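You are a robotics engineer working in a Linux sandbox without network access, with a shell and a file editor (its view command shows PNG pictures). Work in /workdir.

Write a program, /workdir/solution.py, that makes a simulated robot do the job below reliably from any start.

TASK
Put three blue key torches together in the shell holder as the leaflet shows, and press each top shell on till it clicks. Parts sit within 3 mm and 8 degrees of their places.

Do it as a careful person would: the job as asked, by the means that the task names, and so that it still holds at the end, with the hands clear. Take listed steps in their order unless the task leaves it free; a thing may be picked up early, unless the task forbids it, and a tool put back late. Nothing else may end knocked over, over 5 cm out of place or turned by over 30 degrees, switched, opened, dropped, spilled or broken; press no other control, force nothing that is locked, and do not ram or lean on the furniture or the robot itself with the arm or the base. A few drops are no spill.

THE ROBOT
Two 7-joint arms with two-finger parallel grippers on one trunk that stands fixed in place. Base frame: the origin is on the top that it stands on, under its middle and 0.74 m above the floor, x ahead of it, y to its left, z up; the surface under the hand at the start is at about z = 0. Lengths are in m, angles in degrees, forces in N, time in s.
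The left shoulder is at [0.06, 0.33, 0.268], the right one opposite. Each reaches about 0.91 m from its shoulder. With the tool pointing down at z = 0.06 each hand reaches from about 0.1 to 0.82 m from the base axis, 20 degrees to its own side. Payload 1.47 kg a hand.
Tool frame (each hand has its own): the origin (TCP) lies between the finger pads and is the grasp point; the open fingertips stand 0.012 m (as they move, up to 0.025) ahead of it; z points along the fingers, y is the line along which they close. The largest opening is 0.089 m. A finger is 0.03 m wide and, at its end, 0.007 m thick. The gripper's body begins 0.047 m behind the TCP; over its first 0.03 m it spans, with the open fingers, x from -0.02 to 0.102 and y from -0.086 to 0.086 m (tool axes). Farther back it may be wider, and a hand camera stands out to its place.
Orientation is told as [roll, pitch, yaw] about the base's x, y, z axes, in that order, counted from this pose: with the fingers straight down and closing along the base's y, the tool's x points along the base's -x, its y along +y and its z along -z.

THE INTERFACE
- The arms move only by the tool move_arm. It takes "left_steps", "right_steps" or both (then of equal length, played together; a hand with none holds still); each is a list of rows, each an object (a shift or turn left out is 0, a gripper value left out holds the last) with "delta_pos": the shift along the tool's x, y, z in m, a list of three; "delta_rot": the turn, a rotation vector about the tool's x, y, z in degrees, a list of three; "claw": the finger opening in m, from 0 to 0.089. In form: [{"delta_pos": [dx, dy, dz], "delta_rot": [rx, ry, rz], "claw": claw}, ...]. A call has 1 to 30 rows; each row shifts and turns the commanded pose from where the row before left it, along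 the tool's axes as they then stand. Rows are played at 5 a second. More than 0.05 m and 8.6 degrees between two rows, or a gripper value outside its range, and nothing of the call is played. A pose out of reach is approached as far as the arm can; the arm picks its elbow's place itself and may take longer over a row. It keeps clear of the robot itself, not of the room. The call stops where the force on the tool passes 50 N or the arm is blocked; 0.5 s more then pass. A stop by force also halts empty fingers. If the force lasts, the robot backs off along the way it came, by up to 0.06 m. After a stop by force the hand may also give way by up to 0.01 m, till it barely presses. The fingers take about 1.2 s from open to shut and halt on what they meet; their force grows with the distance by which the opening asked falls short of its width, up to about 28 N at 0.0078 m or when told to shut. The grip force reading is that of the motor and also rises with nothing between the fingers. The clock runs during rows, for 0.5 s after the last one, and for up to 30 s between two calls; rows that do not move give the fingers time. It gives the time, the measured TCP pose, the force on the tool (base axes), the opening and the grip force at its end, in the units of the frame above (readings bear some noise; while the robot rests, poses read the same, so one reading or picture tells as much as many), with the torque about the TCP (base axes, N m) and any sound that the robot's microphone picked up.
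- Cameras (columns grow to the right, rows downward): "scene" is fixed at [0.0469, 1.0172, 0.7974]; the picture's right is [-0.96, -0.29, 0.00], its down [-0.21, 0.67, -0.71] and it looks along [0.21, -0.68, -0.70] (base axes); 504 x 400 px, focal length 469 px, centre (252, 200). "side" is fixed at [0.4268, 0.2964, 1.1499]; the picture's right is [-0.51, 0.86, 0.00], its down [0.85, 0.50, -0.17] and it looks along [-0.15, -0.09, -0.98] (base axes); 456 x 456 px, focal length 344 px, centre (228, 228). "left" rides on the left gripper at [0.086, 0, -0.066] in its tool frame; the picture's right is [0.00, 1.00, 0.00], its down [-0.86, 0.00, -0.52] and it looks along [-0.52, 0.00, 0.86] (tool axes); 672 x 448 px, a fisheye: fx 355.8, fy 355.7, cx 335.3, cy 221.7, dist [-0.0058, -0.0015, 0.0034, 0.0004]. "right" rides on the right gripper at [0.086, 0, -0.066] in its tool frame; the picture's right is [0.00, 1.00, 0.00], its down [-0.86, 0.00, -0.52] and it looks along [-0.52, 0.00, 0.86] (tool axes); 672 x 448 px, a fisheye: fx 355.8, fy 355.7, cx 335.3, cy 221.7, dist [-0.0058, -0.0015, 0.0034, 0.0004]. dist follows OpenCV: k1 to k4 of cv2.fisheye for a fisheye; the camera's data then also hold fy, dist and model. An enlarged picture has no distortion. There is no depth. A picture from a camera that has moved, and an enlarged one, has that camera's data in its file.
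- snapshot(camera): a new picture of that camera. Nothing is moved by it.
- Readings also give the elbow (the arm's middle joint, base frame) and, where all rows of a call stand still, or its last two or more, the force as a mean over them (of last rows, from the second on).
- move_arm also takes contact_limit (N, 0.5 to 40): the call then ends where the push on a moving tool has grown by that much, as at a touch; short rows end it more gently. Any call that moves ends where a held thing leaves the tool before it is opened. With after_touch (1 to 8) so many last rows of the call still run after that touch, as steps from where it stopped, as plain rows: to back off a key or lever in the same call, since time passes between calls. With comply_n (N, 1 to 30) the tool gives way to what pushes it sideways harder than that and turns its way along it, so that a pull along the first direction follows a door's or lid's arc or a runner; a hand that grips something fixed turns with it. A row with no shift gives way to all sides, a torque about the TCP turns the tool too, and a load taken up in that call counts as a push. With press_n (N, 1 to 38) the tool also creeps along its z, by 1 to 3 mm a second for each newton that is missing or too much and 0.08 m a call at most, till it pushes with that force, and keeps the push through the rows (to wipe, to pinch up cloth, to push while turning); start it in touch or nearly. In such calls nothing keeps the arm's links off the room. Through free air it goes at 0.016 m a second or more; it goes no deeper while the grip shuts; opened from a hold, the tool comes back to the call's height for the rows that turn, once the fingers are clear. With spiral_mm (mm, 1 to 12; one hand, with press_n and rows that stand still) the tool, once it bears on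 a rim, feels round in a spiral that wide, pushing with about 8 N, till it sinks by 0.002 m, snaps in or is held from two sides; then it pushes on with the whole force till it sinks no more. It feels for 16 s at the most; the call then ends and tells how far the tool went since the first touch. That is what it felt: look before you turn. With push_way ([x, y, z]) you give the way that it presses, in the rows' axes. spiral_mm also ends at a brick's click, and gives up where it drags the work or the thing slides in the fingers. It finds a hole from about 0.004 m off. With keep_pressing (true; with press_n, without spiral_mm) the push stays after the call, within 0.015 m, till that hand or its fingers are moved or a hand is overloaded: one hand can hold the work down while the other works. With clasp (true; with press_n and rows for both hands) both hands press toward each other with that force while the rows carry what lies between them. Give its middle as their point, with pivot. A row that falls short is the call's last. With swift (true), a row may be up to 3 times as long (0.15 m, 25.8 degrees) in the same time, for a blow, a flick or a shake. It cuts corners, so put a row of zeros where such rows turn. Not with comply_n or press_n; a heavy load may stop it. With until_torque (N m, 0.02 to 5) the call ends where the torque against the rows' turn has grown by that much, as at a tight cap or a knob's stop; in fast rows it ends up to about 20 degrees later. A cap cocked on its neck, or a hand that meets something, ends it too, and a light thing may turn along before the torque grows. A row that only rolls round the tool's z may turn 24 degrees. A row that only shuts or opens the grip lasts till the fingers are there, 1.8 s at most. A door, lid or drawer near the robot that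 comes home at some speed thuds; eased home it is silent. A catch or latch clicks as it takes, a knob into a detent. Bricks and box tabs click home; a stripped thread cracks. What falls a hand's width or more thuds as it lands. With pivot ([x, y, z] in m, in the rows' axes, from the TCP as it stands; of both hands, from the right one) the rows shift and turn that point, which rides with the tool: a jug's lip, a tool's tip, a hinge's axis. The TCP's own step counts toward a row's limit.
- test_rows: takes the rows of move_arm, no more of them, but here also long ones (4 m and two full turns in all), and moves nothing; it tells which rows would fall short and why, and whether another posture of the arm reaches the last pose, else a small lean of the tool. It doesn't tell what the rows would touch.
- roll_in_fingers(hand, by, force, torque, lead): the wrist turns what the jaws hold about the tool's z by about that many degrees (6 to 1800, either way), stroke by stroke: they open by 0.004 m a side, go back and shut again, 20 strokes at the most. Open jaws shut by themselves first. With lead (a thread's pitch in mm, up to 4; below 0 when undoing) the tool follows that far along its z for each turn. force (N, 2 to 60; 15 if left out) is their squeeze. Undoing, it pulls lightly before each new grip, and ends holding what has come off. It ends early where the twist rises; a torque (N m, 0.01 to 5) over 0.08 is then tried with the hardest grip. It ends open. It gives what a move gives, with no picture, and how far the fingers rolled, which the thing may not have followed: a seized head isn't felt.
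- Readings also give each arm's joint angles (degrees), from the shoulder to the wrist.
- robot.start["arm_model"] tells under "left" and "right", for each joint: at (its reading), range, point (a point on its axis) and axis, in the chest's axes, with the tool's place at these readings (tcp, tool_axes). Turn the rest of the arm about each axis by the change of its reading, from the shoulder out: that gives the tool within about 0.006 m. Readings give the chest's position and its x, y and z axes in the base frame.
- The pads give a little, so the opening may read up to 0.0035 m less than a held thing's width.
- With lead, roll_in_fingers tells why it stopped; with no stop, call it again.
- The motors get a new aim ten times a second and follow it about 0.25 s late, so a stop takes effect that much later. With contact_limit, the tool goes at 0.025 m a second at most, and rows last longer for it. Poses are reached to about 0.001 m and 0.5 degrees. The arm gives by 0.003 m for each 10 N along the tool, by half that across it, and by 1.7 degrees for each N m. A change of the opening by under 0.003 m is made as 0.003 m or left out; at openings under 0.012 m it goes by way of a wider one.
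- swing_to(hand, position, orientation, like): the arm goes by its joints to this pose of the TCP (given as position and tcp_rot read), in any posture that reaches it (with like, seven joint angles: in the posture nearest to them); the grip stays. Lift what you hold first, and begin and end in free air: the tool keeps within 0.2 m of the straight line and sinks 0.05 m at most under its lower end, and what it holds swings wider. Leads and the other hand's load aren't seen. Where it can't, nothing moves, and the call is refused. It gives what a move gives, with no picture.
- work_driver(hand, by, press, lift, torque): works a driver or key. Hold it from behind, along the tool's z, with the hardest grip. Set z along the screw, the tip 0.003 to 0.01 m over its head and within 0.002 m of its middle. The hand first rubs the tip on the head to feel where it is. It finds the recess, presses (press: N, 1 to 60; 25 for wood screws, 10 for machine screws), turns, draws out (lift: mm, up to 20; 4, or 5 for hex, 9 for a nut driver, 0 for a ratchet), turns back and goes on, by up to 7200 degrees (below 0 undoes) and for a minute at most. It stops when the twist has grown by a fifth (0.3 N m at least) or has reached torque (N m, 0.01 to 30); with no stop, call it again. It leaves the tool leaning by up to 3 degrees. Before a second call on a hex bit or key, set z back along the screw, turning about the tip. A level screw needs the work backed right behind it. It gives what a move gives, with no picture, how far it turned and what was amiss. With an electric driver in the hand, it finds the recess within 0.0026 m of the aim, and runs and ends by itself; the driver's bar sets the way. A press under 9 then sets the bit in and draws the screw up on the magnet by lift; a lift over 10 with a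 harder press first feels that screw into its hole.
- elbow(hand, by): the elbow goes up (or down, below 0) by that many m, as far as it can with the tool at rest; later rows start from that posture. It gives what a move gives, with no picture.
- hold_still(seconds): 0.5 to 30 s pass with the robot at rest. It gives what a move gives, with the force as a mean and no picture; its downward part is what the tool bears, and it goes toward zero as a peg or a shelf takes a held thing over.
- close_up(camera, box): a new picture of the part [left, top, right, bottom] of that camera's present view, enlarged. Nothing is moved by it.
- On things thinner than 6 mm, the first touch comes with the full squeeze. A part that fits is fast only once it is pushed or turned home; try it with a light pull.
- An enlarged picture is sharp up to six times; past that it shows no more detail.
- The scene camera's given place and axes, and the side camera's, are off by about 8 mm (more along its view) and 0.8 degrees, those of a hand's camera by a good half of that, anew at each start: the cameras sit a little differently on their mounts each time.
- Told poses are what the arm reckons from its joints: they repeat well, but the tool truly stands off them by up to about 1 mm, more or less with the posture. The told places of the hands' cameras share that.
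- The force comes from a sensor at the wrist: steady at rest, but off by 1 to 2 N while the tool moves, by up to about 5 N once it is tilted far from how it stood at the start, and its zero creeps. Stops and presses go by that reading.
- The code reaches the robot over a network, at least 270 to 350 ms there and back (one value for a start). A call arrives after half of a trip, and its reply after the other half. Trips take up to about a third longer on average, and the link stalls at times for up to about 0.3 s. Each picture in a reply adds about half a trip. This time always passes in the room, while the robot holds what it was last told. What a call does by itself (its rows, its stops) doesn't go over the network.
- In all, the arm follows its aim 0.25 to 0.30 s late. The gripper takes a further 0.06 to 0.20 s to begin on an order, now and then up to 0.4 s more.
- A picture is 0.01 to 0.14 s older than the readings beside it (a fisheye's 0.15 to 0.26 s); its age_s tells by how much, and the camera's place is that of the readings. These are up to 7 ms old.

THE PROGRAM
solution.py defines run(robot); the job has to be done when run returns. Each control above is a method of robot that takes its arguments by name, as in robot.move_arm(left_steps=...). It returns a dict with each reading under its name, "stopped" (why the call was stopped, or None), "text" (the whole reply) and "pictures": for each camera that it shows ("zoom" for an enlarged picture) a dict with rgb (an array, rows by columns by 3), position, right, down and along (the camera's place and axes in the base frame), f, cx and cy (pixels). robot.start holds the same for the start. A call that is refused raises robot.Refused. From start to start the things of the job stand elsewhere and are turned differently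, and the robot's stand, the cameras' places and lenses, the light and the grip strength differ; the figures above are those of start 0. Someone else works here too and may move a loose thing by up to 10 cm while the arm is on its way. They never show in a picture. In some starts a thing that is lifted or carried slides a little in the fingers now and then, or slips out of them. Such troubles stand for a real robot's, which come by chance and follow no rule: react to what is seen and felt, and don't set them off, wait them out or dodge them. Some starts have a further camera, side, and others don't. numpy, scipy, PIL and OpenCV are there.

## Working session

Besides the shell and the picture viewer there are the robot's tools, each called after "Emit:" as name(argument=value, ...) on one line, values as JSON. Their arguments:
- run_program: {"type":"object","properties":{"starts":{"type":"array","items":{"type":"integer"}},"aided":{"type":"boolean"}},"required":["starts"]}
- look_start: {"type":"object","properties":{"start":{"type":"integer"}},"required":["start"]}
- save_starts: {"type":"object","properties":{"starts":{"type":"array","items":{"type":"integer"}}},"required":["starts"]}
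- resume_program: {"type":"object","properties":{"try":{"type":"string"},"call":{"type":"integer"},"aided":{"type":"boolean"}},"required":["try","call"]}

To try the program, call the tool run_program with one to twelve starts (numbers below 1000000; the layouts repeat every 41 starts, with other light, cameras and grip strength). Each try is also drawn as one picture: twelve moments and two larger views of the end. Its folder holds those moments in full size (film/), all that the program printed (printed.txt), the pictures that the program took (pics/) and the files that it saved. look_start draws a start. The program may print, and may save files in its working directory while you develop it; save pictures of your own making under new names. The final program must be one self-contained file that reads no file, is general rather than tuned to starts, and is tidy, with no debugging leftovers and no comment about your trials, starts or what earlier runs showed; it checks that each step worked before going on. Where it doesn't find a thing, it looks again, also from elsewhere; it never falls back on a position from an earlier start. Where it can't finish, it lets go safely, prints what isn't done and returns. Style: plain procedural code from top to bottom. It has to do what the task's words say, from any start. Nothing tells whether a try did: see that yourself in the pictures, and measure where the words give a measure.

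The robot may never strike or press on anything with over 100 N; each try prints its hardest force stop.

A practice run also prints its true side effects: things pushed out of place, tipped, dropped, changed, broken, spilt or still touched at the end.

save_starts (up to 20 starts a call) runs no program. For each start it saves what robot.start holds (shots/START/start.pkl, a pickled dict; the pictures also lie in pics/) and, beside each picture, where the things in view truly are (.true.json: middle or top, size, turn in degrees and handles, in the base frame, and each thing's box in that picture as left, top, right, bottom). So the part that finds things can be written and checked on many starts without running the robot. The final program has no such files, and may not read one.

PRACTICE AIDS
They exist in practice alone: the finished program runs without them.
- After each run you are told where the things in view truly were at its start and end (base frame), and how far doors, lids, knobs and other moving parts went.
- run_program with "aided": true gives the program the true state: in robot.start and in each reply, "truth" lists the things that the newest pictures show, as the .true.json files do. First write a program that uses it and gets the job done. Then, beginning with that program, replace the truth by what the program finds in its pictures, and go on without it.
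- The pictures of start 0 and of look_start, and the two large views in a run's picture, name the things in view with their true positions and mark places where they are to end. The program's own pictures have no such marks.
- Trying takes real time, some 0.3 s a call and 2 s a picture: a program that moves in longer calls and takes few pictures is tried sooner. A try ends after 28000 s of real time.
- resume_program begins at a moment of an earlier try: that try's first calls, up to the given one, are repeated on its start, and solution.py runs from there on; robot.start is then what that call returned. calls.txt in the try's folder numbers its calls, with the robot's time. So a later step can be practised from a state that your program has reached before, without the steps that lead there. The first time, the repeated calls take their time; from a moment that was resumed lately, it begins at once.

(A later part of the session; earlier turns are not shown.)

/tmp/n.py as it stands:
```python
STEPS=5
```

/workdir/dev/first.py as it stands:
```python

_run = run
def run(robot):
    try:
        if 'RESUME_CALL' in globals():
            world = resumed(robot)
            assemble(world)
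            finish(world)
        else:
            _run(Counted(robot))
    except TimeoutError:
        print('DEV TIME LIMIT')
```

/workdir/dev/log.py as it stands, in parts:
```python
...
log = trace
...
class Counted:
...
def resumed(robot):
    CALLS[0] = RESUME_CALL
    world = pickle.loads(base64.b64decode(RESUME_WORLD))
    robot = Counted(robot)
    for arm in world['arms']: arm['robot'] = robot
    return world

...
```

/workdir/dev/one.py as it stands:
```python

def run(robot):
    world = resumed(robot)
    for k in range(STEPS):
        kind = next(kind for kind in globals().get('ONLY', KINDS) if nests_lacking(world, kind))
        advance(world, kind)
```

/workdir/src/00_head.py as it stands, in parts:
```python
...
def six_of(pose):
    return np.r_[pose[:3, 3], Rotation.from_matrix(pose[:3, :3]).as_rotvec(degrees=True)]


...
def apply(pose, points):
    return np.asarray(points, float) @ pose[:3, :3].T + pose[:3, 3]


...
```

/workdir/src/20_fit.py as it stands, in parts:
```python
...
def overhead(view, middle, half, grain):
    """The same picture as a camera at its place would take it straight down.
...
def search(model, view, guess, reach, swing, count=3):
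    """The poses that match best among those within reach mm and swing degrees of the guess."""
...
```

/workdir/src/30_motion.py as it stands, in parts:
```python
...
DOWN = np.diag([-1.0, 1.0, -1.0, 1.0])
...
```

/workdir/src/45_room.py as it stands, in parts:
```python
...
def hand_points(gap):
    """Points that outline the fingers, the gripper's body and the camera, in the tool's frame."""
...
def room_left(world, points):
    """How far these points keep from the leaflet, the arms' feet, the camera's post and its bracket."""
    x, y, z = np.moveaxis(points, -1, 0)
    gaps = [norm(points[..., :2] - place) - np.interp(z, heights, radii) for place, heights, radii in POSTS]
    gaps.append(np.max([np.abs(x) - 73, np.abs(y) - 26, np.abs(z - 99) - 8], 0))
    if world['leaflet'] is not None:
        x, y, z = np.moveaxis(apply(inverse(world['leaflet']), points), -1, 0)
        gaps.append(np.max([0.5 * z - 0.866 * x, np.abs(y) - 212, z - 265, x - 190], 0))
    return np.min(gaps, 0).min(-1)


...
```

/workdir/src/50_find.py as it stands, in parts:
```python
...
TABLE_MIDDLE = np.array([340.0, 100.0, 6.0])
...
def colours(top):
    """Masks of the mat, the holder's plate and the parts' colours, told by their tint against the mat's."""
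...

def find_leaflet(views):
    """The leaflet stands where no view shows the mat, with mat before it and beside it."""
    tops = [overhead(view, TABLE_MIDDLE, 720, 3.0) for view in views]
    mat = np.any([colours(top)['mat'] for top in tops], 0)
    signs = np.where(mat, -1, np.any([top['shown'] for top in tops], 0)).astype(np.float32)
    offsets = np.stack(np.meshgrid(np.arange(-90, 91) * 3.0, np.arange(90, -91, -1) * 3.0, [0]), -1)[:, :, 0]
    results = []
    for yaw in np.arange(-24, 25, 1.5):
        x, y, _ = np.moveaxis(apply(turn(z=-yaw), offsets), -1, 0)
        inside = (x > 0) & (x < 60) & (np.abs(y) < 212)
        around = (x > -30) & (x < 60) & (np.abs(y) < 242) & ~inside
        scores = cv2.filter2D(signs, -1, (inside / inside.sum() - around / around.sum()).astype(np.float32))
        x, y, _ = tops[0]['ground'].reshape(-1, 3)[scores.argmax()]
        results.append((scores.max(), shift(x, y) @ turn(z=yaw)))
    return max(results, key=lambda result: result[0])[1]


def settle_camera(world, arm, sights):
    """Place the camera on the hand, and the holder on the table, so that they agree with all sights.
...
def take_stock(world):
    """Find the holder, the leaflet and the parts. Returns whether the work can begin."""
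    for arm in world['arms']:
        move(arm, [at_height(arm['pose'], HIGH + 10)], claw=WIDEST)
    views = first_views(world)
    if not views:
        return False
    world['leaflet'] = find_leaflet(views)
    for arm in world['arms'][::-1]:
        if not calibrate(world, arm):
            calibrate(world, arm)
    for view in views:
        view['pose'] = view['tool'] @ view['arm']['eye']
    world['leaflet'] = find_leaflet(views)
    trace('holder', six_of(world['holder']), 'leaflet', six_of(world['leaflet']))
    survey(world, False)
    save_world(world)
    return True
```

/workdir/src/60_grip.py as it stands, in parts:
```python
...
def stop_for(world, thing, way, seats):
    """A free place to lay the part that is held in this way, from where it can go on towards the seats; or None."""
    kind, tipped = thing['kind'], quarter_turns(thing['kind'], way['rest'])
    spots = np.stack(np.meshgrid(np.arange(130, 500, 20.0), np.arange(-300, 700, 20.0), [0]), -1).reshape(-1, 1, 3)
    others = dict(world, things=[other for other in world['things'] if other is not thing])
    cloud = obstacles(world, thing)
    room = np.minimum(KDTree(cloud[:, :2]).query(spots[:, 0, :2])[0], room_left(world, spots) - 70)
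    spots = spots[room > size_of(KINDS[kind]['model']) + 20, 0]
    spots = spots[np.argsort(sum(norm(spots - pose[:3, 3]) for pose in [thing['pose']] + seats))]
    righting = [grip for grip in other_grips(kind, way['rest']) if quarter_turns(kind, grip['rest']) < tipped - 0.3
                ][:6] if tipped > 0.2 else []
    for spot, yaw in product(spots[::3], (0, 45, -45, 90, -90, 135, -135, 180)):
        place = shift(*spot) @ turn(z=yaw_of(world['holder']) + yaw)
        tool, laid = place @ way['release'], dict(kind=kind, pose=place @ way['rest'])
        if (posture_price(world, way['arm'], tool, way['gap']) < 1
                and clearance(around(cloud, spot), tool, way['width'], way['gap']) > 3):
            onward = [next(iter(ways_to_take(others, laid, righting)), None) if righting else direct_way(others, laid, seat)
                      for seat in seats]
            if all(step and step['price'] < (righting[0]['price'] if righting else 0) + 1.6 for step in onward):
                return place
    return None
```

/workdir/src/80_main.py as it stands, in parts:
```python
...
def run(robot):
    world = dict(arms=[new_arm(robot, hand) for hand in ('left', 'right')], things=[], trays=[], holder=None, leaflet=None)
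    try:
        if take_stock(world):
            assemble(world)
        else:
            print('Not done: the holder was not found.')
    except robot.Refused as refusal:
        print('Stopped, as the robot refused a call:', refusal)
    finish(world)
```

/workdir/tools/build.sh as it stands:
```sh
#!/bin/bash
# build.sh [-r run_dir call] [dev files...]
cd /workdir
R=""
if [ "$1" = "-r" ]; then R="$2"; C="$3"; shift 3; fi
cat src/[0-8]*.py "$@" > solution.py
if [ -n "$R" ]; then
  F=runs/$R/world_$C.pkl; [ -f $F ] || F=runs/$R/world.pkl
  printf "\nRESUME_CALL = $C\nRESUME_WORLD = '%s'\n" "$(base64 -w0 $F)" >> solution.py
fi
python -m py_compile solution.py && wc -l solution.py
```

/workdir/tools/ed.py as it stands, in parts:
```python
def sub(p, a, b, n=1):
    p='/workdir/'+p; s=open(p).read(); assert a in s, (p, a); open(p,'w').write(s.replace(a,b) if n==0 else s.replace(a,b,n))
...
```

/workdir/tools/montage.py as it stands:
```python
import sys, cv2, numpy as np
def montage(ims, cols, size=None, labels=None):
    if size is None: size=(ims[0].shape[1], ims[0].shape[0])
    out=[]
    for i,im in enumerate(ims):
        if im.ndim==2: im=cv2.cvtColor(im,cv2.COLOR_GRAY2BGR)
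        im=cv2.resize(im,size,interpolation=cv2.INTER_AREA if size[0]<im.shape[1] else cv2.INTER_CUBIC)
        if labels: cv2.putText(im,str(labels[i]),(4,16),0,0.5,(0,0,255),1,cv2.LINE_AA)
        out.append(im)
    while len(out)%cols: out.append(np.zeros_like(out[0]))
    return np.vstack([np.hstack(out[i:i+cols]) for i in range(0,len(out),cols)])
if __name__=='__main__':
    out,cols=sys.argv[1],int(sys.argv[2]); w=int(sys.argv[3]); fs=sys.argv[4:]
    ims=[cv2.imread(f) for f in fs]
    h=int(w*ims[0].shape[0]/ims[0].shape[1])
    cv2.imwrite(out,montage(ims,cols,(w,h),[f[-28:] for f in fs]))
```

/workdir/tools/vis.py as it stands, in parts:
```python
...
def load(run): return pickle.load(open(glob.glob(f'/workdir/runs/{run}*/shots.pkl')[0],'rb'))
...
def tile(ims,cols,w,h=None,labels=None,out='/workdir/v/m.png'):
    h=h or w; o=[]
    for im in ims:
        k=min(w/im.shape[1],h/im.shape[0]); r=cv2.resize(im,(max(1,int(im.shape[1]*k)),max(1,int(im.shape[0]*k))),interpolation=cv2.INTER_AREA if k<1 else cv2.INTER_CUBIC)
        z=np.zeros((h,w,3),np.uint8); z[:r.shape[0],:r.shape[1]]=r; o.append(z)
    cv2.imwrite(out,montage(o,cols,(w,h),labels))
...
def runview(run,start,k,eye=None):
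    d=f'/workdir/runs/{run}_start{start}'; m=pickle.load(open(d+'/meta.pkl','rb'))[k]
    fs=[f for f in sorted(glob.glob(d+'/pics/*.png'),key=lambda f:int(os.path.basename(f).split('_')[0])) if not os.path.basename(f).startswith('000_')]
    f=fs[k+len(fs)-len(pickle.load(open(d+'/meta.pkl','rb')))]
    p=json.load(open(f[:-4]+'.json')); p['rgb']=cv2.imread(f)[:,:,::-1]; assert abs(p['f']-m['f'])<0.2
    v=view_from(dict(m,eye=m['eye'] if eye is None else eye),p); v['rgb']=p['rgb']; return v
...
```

```bash
cd /workdir; tail -5 runs/074_start91/log.txt | cut -c1-330; cat > /tmp/t.py <<'E'
exec(open('/workdir/tools/vis.py').read())
w=pickle.load(open('runs/074_start91/world_553.pkl','rb'))
print('leaflet',six_of(w['leaflet']),'holder',six_of(w['holder']))
a=w['arms'][0]; print(six_of(a['pose']@DOWN), a['joints'], a['text'][:1500])
print(room_left(w,apply(a['pose'],hand_points(a['gap']))))
w0=pickle.load(open('runs/074_start91/world_552.pkl','rb')); a=w0['arms'][0]; print(six_of(a['pose']@DOWN), a['joints'])
E
python /tmp/t.py; ls runs/074_start91/film | tail -4
```

```text
=== saved at call 552 cpu 13.4
button to 2 left price 0.8 
      >> stopped in row 14 (left hand): the force on the tool passed its limit at 58 N (the readings are from after the stop); the commanded pose is now the measured one []
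  FELL SHORT left [627.56  17.6   74.13 217.93  -0.02   0.02] [-28.0, 19.7, 14.9, 77.2, -8.7, 77.1, 39.1] ((257.4492877697023), (8.363097279098755)) stopped in row 14 (left hand): the force on the tool passed its limit at 58 N (the readings are from after the stop); the commanded pose is now the measured one
=== saved at call 553 cpu 13.46
leaflet [478. 220.   0.   0.   0.   0.] holder [334.23 220.13   7.89   0.05  -0.06   0.03]
[ 631.7   512.1   330.1     8.98    2.57 -127.96] [-28.0, 19.7, 14.9, 77.2, -8.7, 77.1, 39.1] time: 1149.6
left_position: [0.6317, 0.5121, 0.3301]
left_tcp_rot: [1.3, 7.4, -128.1]
left_contact_force: [-0.4, 0.0, 0.0]
left_torque: [0.05, -0.03, -0.04]
left_finger_gap: 0.0444
left_grasp_force: 0.1
left_joint angles: [-28.0, 19.7, 14.9, 77.2, -8.7, 77.1, 39.1]
left_elbow: [0.196, 0.387, 0.527]
right_position: [0.1194, -0.6546, 0.3302]
right_tcp_rot: [0.0, -0.1, 100.3]
right_contact_force: [0.3, -0.7, -0.4]
right_torque: [0.11, 0.02, 0.0]
right_finger_gap: 0.0367
right_grasp_force: 0.1
right_joint angles: [-78.1, -28.9, -1.2, 127.2, -0.5, 81.8, 0.7]
right_elbow: [0.0388, -0.2369, 0.5499]
left joints allow a turn about the tool's z of: [220.0, -140.0]
chest position: [0.0002, -0.0, 0.268]
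chest axes: [[1.0, -0.0001, 0.0], [0.0001, 1.0, 0.0], [0.0, 0.0, 1.0]]
stops so far: 1, the hardest at 58 N
stopped in row 14 (left hand): the force on the tool passed its limit at 58 N (the readings are from after the stop); the commanded pose is now the measured one
51.320750498439
[ 532.2   456.7   236.8    43.85    5.8  -159.79] [-27.8, -13.9, 13.1, 142.4, 7.9, 20.6, -6.1]
08_719s.png
09_846s.png
10_988s.png
11_1150s.png
```

View /workdir/runs/074_start91/film.png

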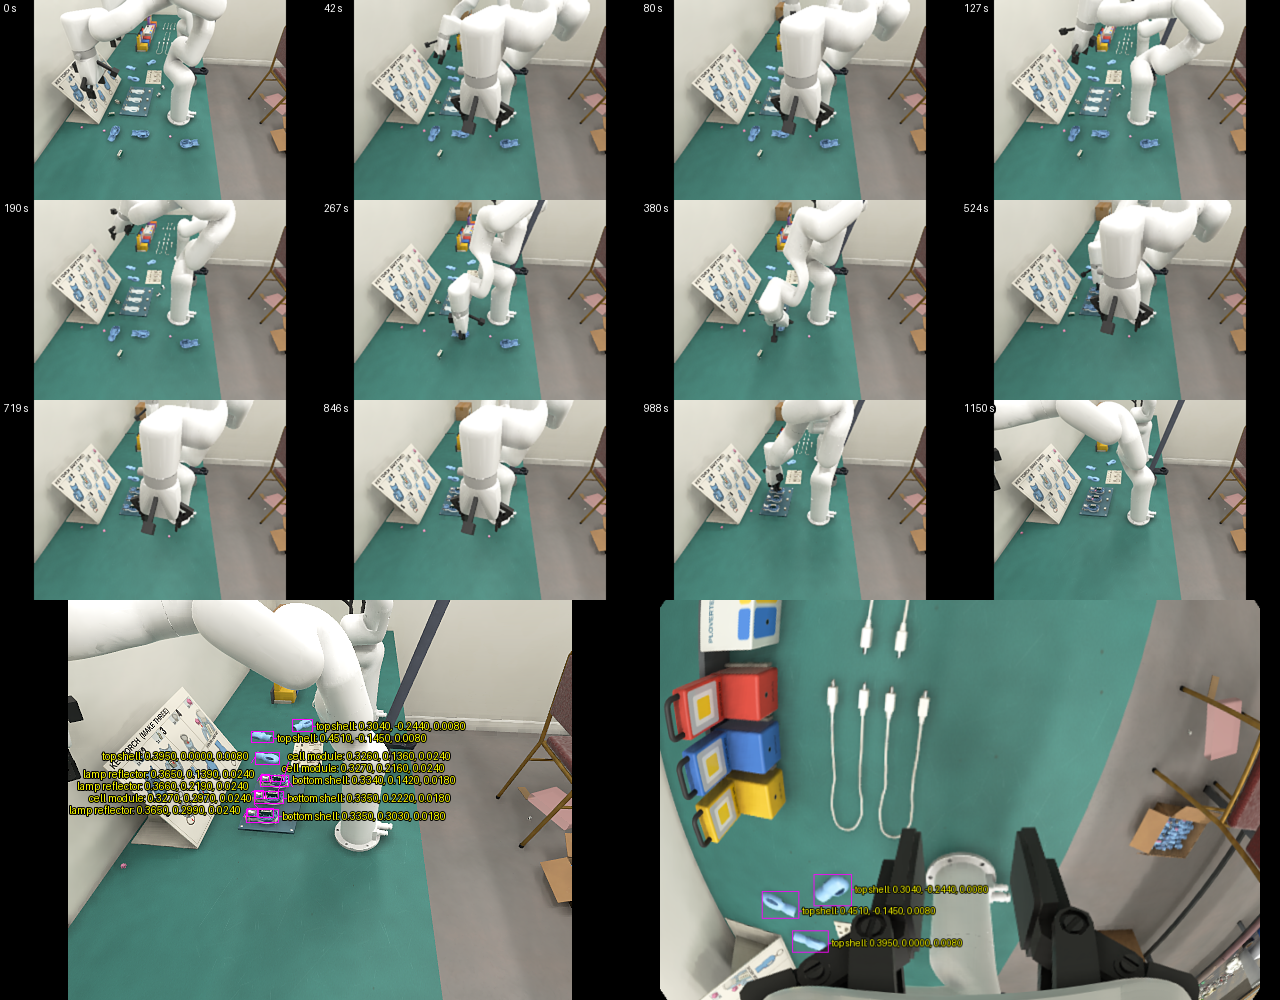

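```bash
cd /workdir; cat > /tmp/t.py <<'E'
exec(open('/workdir/tools/vis.py').read())
ims=[];labels=[]
for run,ss in (('050',range(41,47)),('057',range(47,54)),('065',range(54,61))):
  for s in ss:
    f=sorted(glob.glob(f'runs/{run}_start{s}/world_*.pkl'),key=lambda f:int(re.search(r'_(\d+)\.pkl',f).group(1)))[0]
    w=pickle.load(open(f,'rb'))
    views=[runview(run,s,k,w['arms'][0]['eye']) for k in range(3)]
    tops=[overhead(v,TABLE_MIDDLE,720,3.0) for v in views]
    im=np.zeros(tops[0]['image'].shape,np.uint8)
    for t in tops: im[t['shown']]=np.clip(t['image'],0,255).astype(np.uint8)[t['shown']][:,::-1]
    mat=np.any([colours(t)['mat'] for t in tops],0)
    im[mat]=im[mat]//2+np.array([0,90,0],np.uint8)
    g=tops[0]['ground']
    px=lambda p:(int((p[0]-g[0,0,0])/3),int((g[0,0,1]-p[1])/3))
    L=apply(w['leaflet'],[[0,-212,0],[0,212,0],[190,212,0],[190,-212,0]])
    cv2.polylines(im,[np.array([px(p) for p in L])],True,(0,0,255),1)
    for x in (600,700,800,900): cv2.line(im,px((x,900)),px((x,-700)),(0,255,255),1)
    ims.append(im[:,120:]); labels.append('%d'%s)
    print(s,six_of(w['leaflet']).round(0)[[0,1,5]],six_of(w['holder']).round(0)[[0,1,5]],'max part x',round(max(t['pose'][0,3] for t in w['things'])))
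tile(ims,7,240,320,labels)
E
python /tmp/t.py
```

```text
41 [505. 265.  -3.] [385. 270.  -0.] max part x 490
42 [517. -44.   0.] [384.  70.  -0.] max part x 587
43 [520. 430.   3.] [384. 370.  -0.] max part x 556
44 [529. 280.   0.] [384. 271.   0.] max part x 566
45 [481. 145.   0.] [334. 120.   0.] max part x 480
46 [517. 382.  -2.] [384. 370.   0.] max part x 610
47 [523. 154.  -4.] [385. 170.   0.] max part x 602
48 [532. 115.   0.] [384.  70.   0.] max part x 549
49 [526. -26.  -2.] [385. -30.   0.] max part x 612
50 [478. 223.   0.] [334. 220.   0.] max part x 565
51 [535. -20.   0.] [385. -30.   0.] max part x 506
52 [472.  43.  -2.] [335.  20.   0.] max part x 471
53 [478. 121.   0.] [334. 120.   0.] max part x 459
54 [529. 172.   0.] [384. 170.   0.] max part x 588
55 [538.  88.   0.] [385.  70.   0.] max part x 625
56 [520.  -2.  -2.] [385. -30.   0.] max part x 573
57 [532.  94.   0.] [384. 119.  -0.] max part x 531
58 [520. 142.   2.] [384. 170.   0.] max part x 508
59 [526.  22.   0.] [384.  20.  -0.] max part x 607
60 [517. 163.   2.] [385. 170.   0.] max part x 543
```

View /workdir/v/m.png

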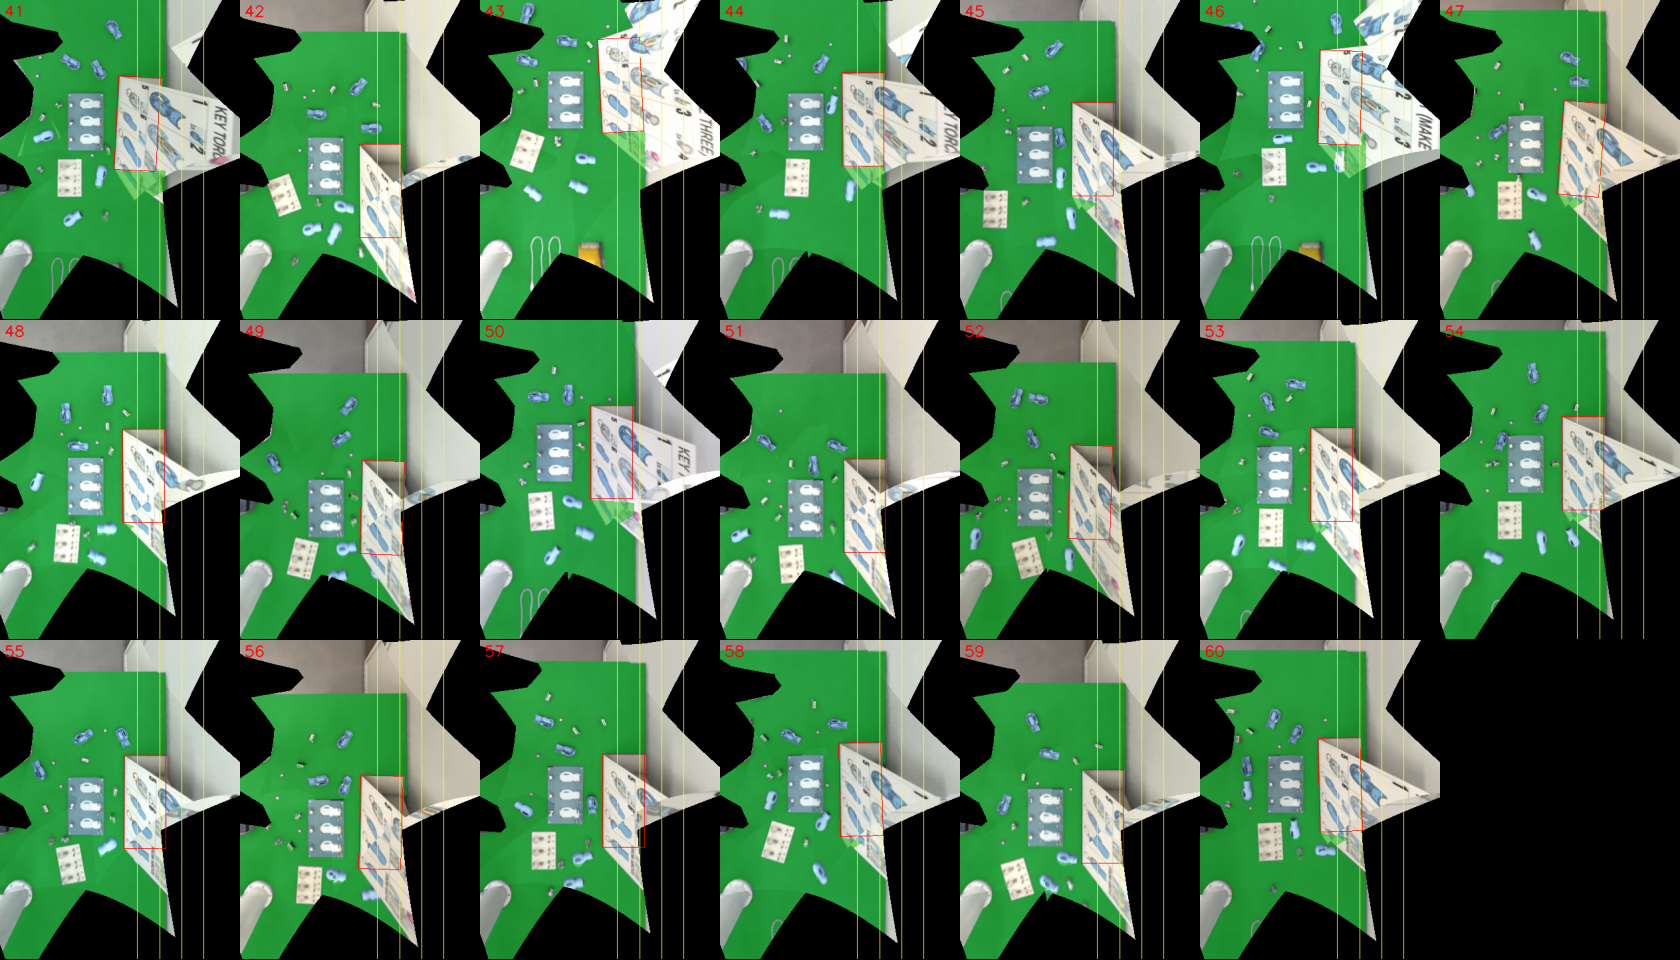

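```bash
cd /workdir; cat > /tmp/t.py <<'E'
exec(open('/workdir/tools/vis.py').read())
ims=[]
for run,s in (('057',49),('057',52),('065',56)):
    f=sorted(glob.glob(f'runs/{run}_start{s}/world_*.pkl'),key=lambda f:int(re.search(r'_(\d+)\.pkl',f).group(1)))[0]
    w=pickle.load(open(f,'rb'))
    views=[runview(run,s,k,w['arms'][0]['eye']) for k in range(3)]
    tops=[overhead(v,TABLE_MIDDLE,720,3.0) for v in views]
    mat=np.any([colours(t)['mat'] for t in tops],0)
    print(s,'edge',tops[0]['ground'][0,mat.sum(0)>40,0].max(), 'holder',w['holder'][0,3])
    v=views[2]
    for z in (-740,):
        t=overhead(v,np.array([700,1500,z],float),400,2.0)
        im=np.ascontiguousarray(np.clip(t['image']*1.3,0,255).astype(np.uint8)[:,:,::-1]); im[~t['shown']]=0
        for x in range(600,900,50): cv2.line(im,(int((x-300)/2),0),(int((x-300)/2),20),(0,255,255),1); cv2.putText(im,str(x//10),(int((x-300)/2)-8,32),0,0.35,(0,0,255),1)
        ims.append(im)
tile(ims,3,500)
w=pickle.load(open('runs/074_start91/world_553.pkl','rb')); a=w['arms'][0]
print(apply(a['pose'],hand_points(a['gap']))[:,0].max())
E
python /tmp/t.py
```

```text
49 edge 727.0 holder 385.26703646193255
52 edge 679.0 holder 335.1026715580388
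56 edge 730.0 holder 384.853034046509
710.6334223197168
```

View /workdir/v/m.png

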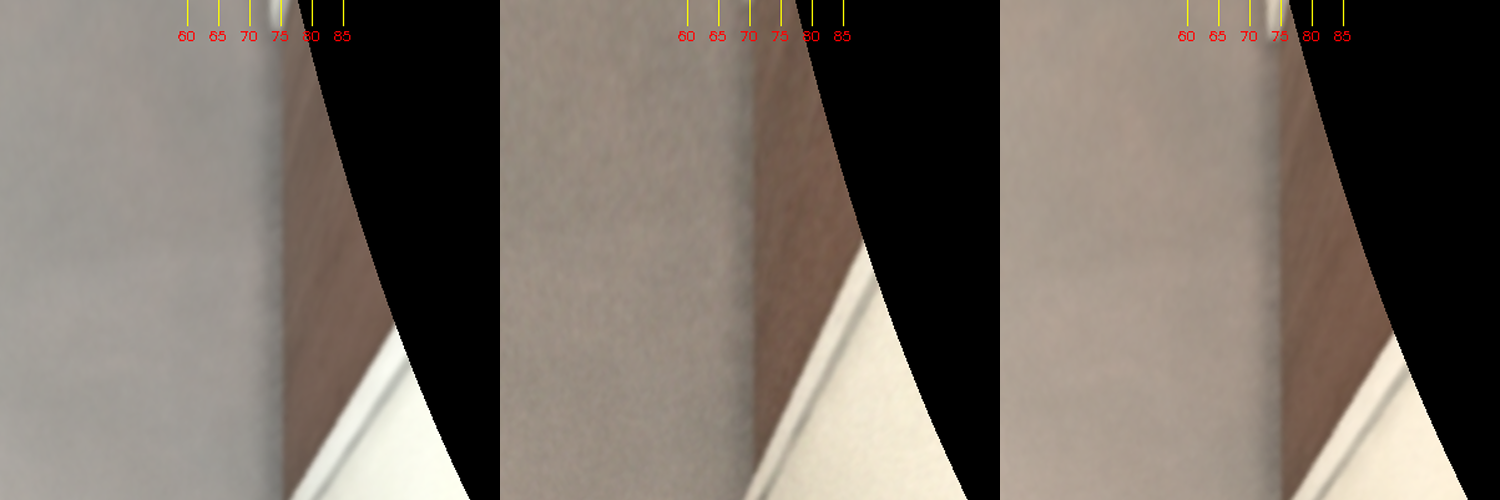

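```bash
cd /workdir; python - <<'E'
exec(open('tools/ed.py').read())
sub('src/45_room.py','''keep from the leaflet, the arms' feet, the camera's post and its bracket."""''','''keep from the wall, the leaflet, the arms' feet, the camera's post and its bracket."""''')
sub('src/45_room.py',"    gaps.append(np.max([np.abs(x) - 73, np.abs(y) - 26, np.abs(z - 99) - 8], 0))\n","    gaps += [world['wall'] - x, np.max([np.abs(x) - 73, np.abs(y) - 26, np.abs(z - 99) - 8], 0)]\n")
sub('src/50_find.py','''def find_leaflet(views):
    """The leaflet stands where no view shows the mat, with mat before it and beside it."""
''','''def find_backdrop(world, views):
    """The wall stands just behind the mat, and the leaflet where no view shows the mat, with mat before it and beside it."""
''')
sub('src/50_find.py',"    return max(results, key=lambda result: result[0])[1]\n\n\ndef settle_camera","    world['leaflet'] = max(results, key=lambda result: result[0])[1]\n    world['wall'] = tops[0]['ground'][0, mat.sum(0) > 40, 0].max(initial=world['leaflet'][0, 3] + 180) + 18\n\n\ndef settle_camera")
sub('src/50_find.py',"    world['leaflet'] = find_leaflet(views)\n","    find_backdrop(world, views)\n",0)
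sub('src/50_find.py',"'leaflet', six_of(world['leaflet']))","'leaflet', six_of(world['leaflet']), 'wall', world['wall'])")
sub('src/80_main.py',"things=[], trays=[], holder=None, leaflet=None)","things=[], trays=[],\n                 holder=None, leaflet=None, wall=np.inf)")
sub('src/60_grip.py',"np.arange(-300, 700, 20.0), [0])","np.arange(-400, 400, 20.0) + world['holder'][1, 3], [0])")
sub('dev/log.py',"    robot = Counted(robot)\n    for arm","    world.setdefault('wall', world['holder'][0, 3] + 363)\n    robot = Counted(robot)\n    for arm")
E
cat > /tmp/t.py <<'E'
exec(open('/workdir/tools/vis.py').read())
for run,ss in (('050',range(41,47)),('057',range(47,54)),('065',range(54,61))):
  for s in ss:
    f=sorted(glob.glob(f'runs/{run}_start{s}/world_*.pkl'),key=lambda f:int(re.search(r'_(\d+)\.pkl',f).group(1)))[0]
    w=pickle.load(open(f,'rb'))
    views=[runview(run,s,k,w['arms'][0]['eye']) for k in range(3)]
    find_backdrop(w,views); print(s,round(w['wall']-w['holder'][0,3]),end='; ')
E
python /tmp/t.py; echo "STEPS=3" > /tmp/n.py; tools/build.sh -r 074_start91 552 dev/log.py /tmp/n.py dev/one.py
```

```text
41 360; 42 361; 43 358; 44 358; 45 360; 46 361; 47 360; 48 361; 49 360; 50 360; 51 357; 52 362; 53 360; 54 361; 55 360; 56 363; 57 358; 58 358; 59 358; 60 360; 1987 solution.py
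```

Emit:
resume_program(try="074_start91", call=552, aided=true)

```text
start 91: the program ran to its end; ended at 1256 s after 58 calls; force stops 0; side effects: none; picture: runs/075_start91/film.png
truly, at the start (base frame, m): bottom shell middle [0.004, 0.502, 0.01], turned -165.0 degrees; cell module middle [0.314, 0.596, 0.009], turned 79.0 degrees; large button middle [0.438, 0.47, 0.004], turned 18.0 degrees; swivel ring middle [0.227, 0.009, 0.013], turned 4.0 degrees; bottom shell middle [0.245, 0.476, 0.01], turned 3.0 degrees; cell module middle [0.438, 0.359, 0.009], turned 16.0 degrees; lamp reflector middle [0.171, 0.089, 0.011], turned -55.0 degrees; large button middle [0.564, 0.462, 0.004], turned -131.0 degrees; swivel ring middle [0.231, -0.047, 0.013], turned 4.0 degrees; bottom shell middle [0.377, 0.483, 0.01], turned 90.0 degrees; cell module middle [0.431, 0.252, 0.009], turned 152.0 degrees; lamp reflector middle [0.195, 0.167, 0.012], turned -137.0 degrees; large button middle [0.097, 0.469, 0.004], turned -10.0 degrees; swivel ring middle [0.235, -0.102, 0.013], turned 4.0 degrees; top shell middle [0.395, 0.0, 0.008], turned -16.0 degrees; top shell middle [0.451, -0.145, 0.008], turned 161.0 degrees
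truly, at the end (base frame, m): bottom shell middle [0.335, 0.302, 0.018], turned 1.0 degrees; cell module middle [0.327, 0.296, 0.024], turned 1.0 degrees; lamp reflector middle [0.365, 0.299, 0.024], turned 1.0 degrees; large button middle [0.342, 0.235, 0.024], turned -39.0 degrees; swivel ring middle [0.274, 0.14, 0.024], turned 0.0 degrees; bottom shell middle [0.335, 0.222, 0.018], turned 1.0 degrees; cell module middle [0.327, 0.216, 0.024], turned 0.0 degrees; lamp reflector middle [0.366, 0.219, 0.024], turned 1.0 degrees; swivel ring middle [0.231, -0.047, 0.013], turned 4.0 degrees; bottom shell middle [0.334, 0.142, 0.018], turned 0.0 degrees; cell module middle [0.326, 0.136, 0.024], turned 0.0 degrees; lamp reflector middle [0.365, 0.139, 0.024], turned 2.0 degrees; large button middle [0.342, 0.155, 0.024], turned -39.0 degrees; swivel ring middle [0.235, -0.102, 0.013], turned 4.0 degrees; top shell middle [0.395, 0.0, 0.008], turned -16.0 degrees; top shell middle [0.451, -0.145, 0.008], turned 161.0 degrees
```

```bash
cd /workdir; cat runs/075_start91/log.txt | sed 's/  */ /g; s/\[ /[/g' | grep -v "opened\|confirm\|lower\|check" | cut -c1-150 | head -50
```

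```text
button to 2 left price 2.96 relay
[0] look button left [651.24 506.83 -0.07 -0.46 -0.01 -124.49] moved [0.69 1.73 0.52 -0.15 -0.36 -0.01] [0.85, 0.85, 0.85, 0.56]
 gripped -0.23 12.7 [0.89 -0.07 0.64] [0.15 -0.29 -0.4 ]
 laid button [349.98 381.08 0. -0.01 0.5 -134.73]
=== saved at call 568 cpu 1.83
button to 2 left price 0.0 
[1] look button left [349.12 381.08 -0.08 -0.85 0.07 -134.54] moved [-0.06 -1.25 -0.08 -0.31 -0.6 0.42] [0.74, 0.74, 0.74, 0.3]
 gripped 0.27 11.5 [0.96 -0.35 -0.06] [0.62 0.17 0.02]
[2] held [-0.24 0.42 0.16 0.14 0.29 0.06] 0.78 gap 11.5
 grip off 2.22 -0.33 0.33
[3] nest 2 [0.93 -0.79 0.08 0.12 0.01 0.22] 0.69
 left button 1.68 spare 2.22 nudge (0, 0)
[4] nest 2 [0.58 -1.6 0.01 -0.03 0.09 1.11] 0.71
=== saved at call 590 cpu 8.3
swivel ring to 0 left price 0.0 
[5] look swivel ring left [226.74 9.37 12.23 -0.19 0.28 4.23] moved [-0.8 0.23 0.93 0.81 -0.62 1.47] [0.72, 0.72, 0.72, 0.53]
 gripped -0.57 28.8 [1.01 -0.53 0.59] [0.04 -0.24 0.13]
[6] held [0.13 -0.12 0.61 -0.04 0.06 0.42] 0.77 gap 28.8
 grip off 0 -0.06 0.28
[7] nest 0 [-0.31 -0.79 0.15 -0.31 -0.21 0.3 ] 0.72
 left swivel ring 0.36 spare 0 nudge (0, 0)
[8] nest 0 [-0.46 -1.32 0.19 -0.32 -0.11 0.39] 0.67
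=== saved at call 610 cpu 16.98
```

```bash
cd /workdir; printf "STEPS=2\nONLY=['top shell']\n" > /tmp/n.py; tools/build.sh -r 067_start85 978 dev/log.py /tmp/n.py dev/one.py
```

```text
1988 solution.py
```

Emit:
resume_program(try="067_start85", call=978, aided=true)

```text
start 85: the program ran to its end; ended at 2092 s after 57 calls; force stops 0; side effects: none; picture: runs/076_start85/film.png
truly, at the start (base frame, m): bottom shell middle [0.183, 0.261, 0.01], turned 128.0 degrees; cell module middle [0.156, 0.442, 0.009], turned -55.0 degrees; lamp reflector middle [0.265, 0.273, 0.012], turned 79.0 degrees; large button middle [0.499, 0.422, 0.004], turned -62.0 degrees; swivel ring middle [0.304, 0.072, 0.013], turned -3.0 degrees; bottom shell middle [0.083, 0.513, 0.01], turned -93.0 degrees; cell module middle [0.285, 0.639, 0.009], turned -95.0 degrees; lamp reflector middle [0.132, 0.129, 0.012], turned -134.0 degrees; large button middle [0.479, 0.618, 0.004], turned -82.0 degrees; swivel ring middle [0.301, 0.016, 0.013], turned -3.0 degrees; bottom shell middle [0.433, 0.53, 0.01], turned 57.0 degrees; cell module middle [0.251, 0.544, 0.009], turned -15.0 degrees; lamp reflector middle [0.158, -0.121, 0.012], turned 87.0 degrees; large button middle [0.294, 0.568, 0.004], turned 95.0 degrees; swivel ring middle [0.299, -0.04, 0.013], turned -3.0 degrees; top shell middle [0.483, 0.346, 0.008], turned 73.0 degrees
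truly, at the end (base frame, m): bottom shell middle [0.384, 0.273, 0.018], turned 0.0 degrees; cell module middle [0.376, 0.267, 0.024], turned 0.0 degrees; lamp reflector middle [0.416, 0.351, 0.024], turned -1.0 degrees; large button middle [0.392, 0.286, 0.024], turned -39.0 degrees; swivel ring middle [0.323, 0.271, 0.024], turned 0.0 degrees; bottom shell middle [0.385, 0.354, 0.018], turned 0.0 degrees; cell module middle [0.377, 0.348, 0.024], turned -1.0 degrees; lamp reflector middle [0.415, 0.27, 0.024], turned -1.0 degrees; swivel ring middle [0.324, 0.19, 0.024], turned 3.0 degrees; bottom shell middle [0.385, 0.193, 0.018], turned 0.0 degrees; cell module middle [0.377, 0.188, 0.024], turned 0.0 degrees; lamp reflector middle [0.415, 0.19, 0.024], turned -1.0 degrees; large button middle [0.393, 0.206, 0.024], turned -40.0 degrees; swivel ring middle [0.379, 0.152, 0.011], turned -21.0 degrees; top shell middle [0.483, 0.346, 0.008], turned 73.0 degrees; top shell middle [0.385, 0.193, 0.032], turned 0.0 degrees
```

```bash
cd /workdir; cat runs/076_start85/log.txt | sed 's/  */ /g; s/\[ /[/g' | grep -v "opened\|confirm\|lower" | cut -c1-150 | head -50
```

```text
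top shell to 0 left price 0.68 relay
[0] look top shell left [390.07 189.88 14.64 -6. -3.13 -2.05] moved [0.96 0.75 -0.91 0.09 -0.42 0.01] [0.81, 0.81, 0.82, 0.14]
 gripped 0.56 43.2 [-0.06 0.17 2.5 ] [0.05 0.48 1.36]
 laid top shell [329.58 466.59 -10.19 0.36 -0.05 0. ]
=== saved at call 994 cpu 3.66
top shell to 0 left price 0.0 
[1] nest 0 [0.48 -3.05 0.42 -4.12 -0.02 0.81] 0.65
 check bottom shell [0.49 -3.09 0.47 -4.23 -0.02 0.8 ] 0.65 BAD
 SQUARE UP
[2] nest 0 [1.39 0.3 0.52 -0.02 0.01 0.04] 0.68
 check bottom shell [1.39 0.3 0.52 -0.03 0.01 0.04] 0.68 
[3] check swivel ring [-0.86 -1.12 -0.99 0.42 0.66 3.2 ] 0.71 
[4] check button [-0.1 -0.21 -0.26 0.1 -0.12 -1.42] 0.78 
[5] check cell module [-0.06 0.46 -1.19 0.17 0.09 0.12] 0.81 
[6] check reflector [-0.47 0.18 -1.48 2.58 -0.55 -0.72] 0.85 
[7] look top shell left [566.57 -40.87 -14.96 0.81 -0.42 -97.53] moved [0.79 0.36 -0. 1.2 -0.36 -0.13] [0.81, 0.81, 0.81, 0.15]
 gripped -0.25 43.6 [0.71 -0.15 1.8 ] [-0.2 -0.14 1.26]
[8] held [0.26 -1.06 -1.34 -7.39 -0.15 -0.35] 0.72 gap 41.9
 grip off 0 0.05 7.67
[9] nest 0 [1.26 -0.15 0.19 -0.12 0.04 0.03] 0.68
 left top shell 1.65 spare 0 nudge (0, 0)
 pressed 12 [-0.99 -0.59 0.18 0. 0.4 -0.05] [-0.1 0. 2.6] time: 2076.2 ["stopped in row 7 (left hand): the force on the tool changed by as much as was
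 pressed 32 [-0.69 -0.51 1. -0.4 0.8 0.01] [-0.2 -0.2 2.5] heard: snap time: 2088.0 ["stopped in row 16 (left hand): the force on the tool changed by 
[10] top [0.49 0.07 1.09 0.59 -0.27 0.15] 0.83
 ring [0.41 -0.76 -2.62 -0.06 4.16 3.66] 0.7
=== saved at call 1035 cpu 16.14
```

```bash
cd /workdir; tools/build.sh dev/log.py dev/drop.py dev/first.py
```

```text
2018 solution.py
```

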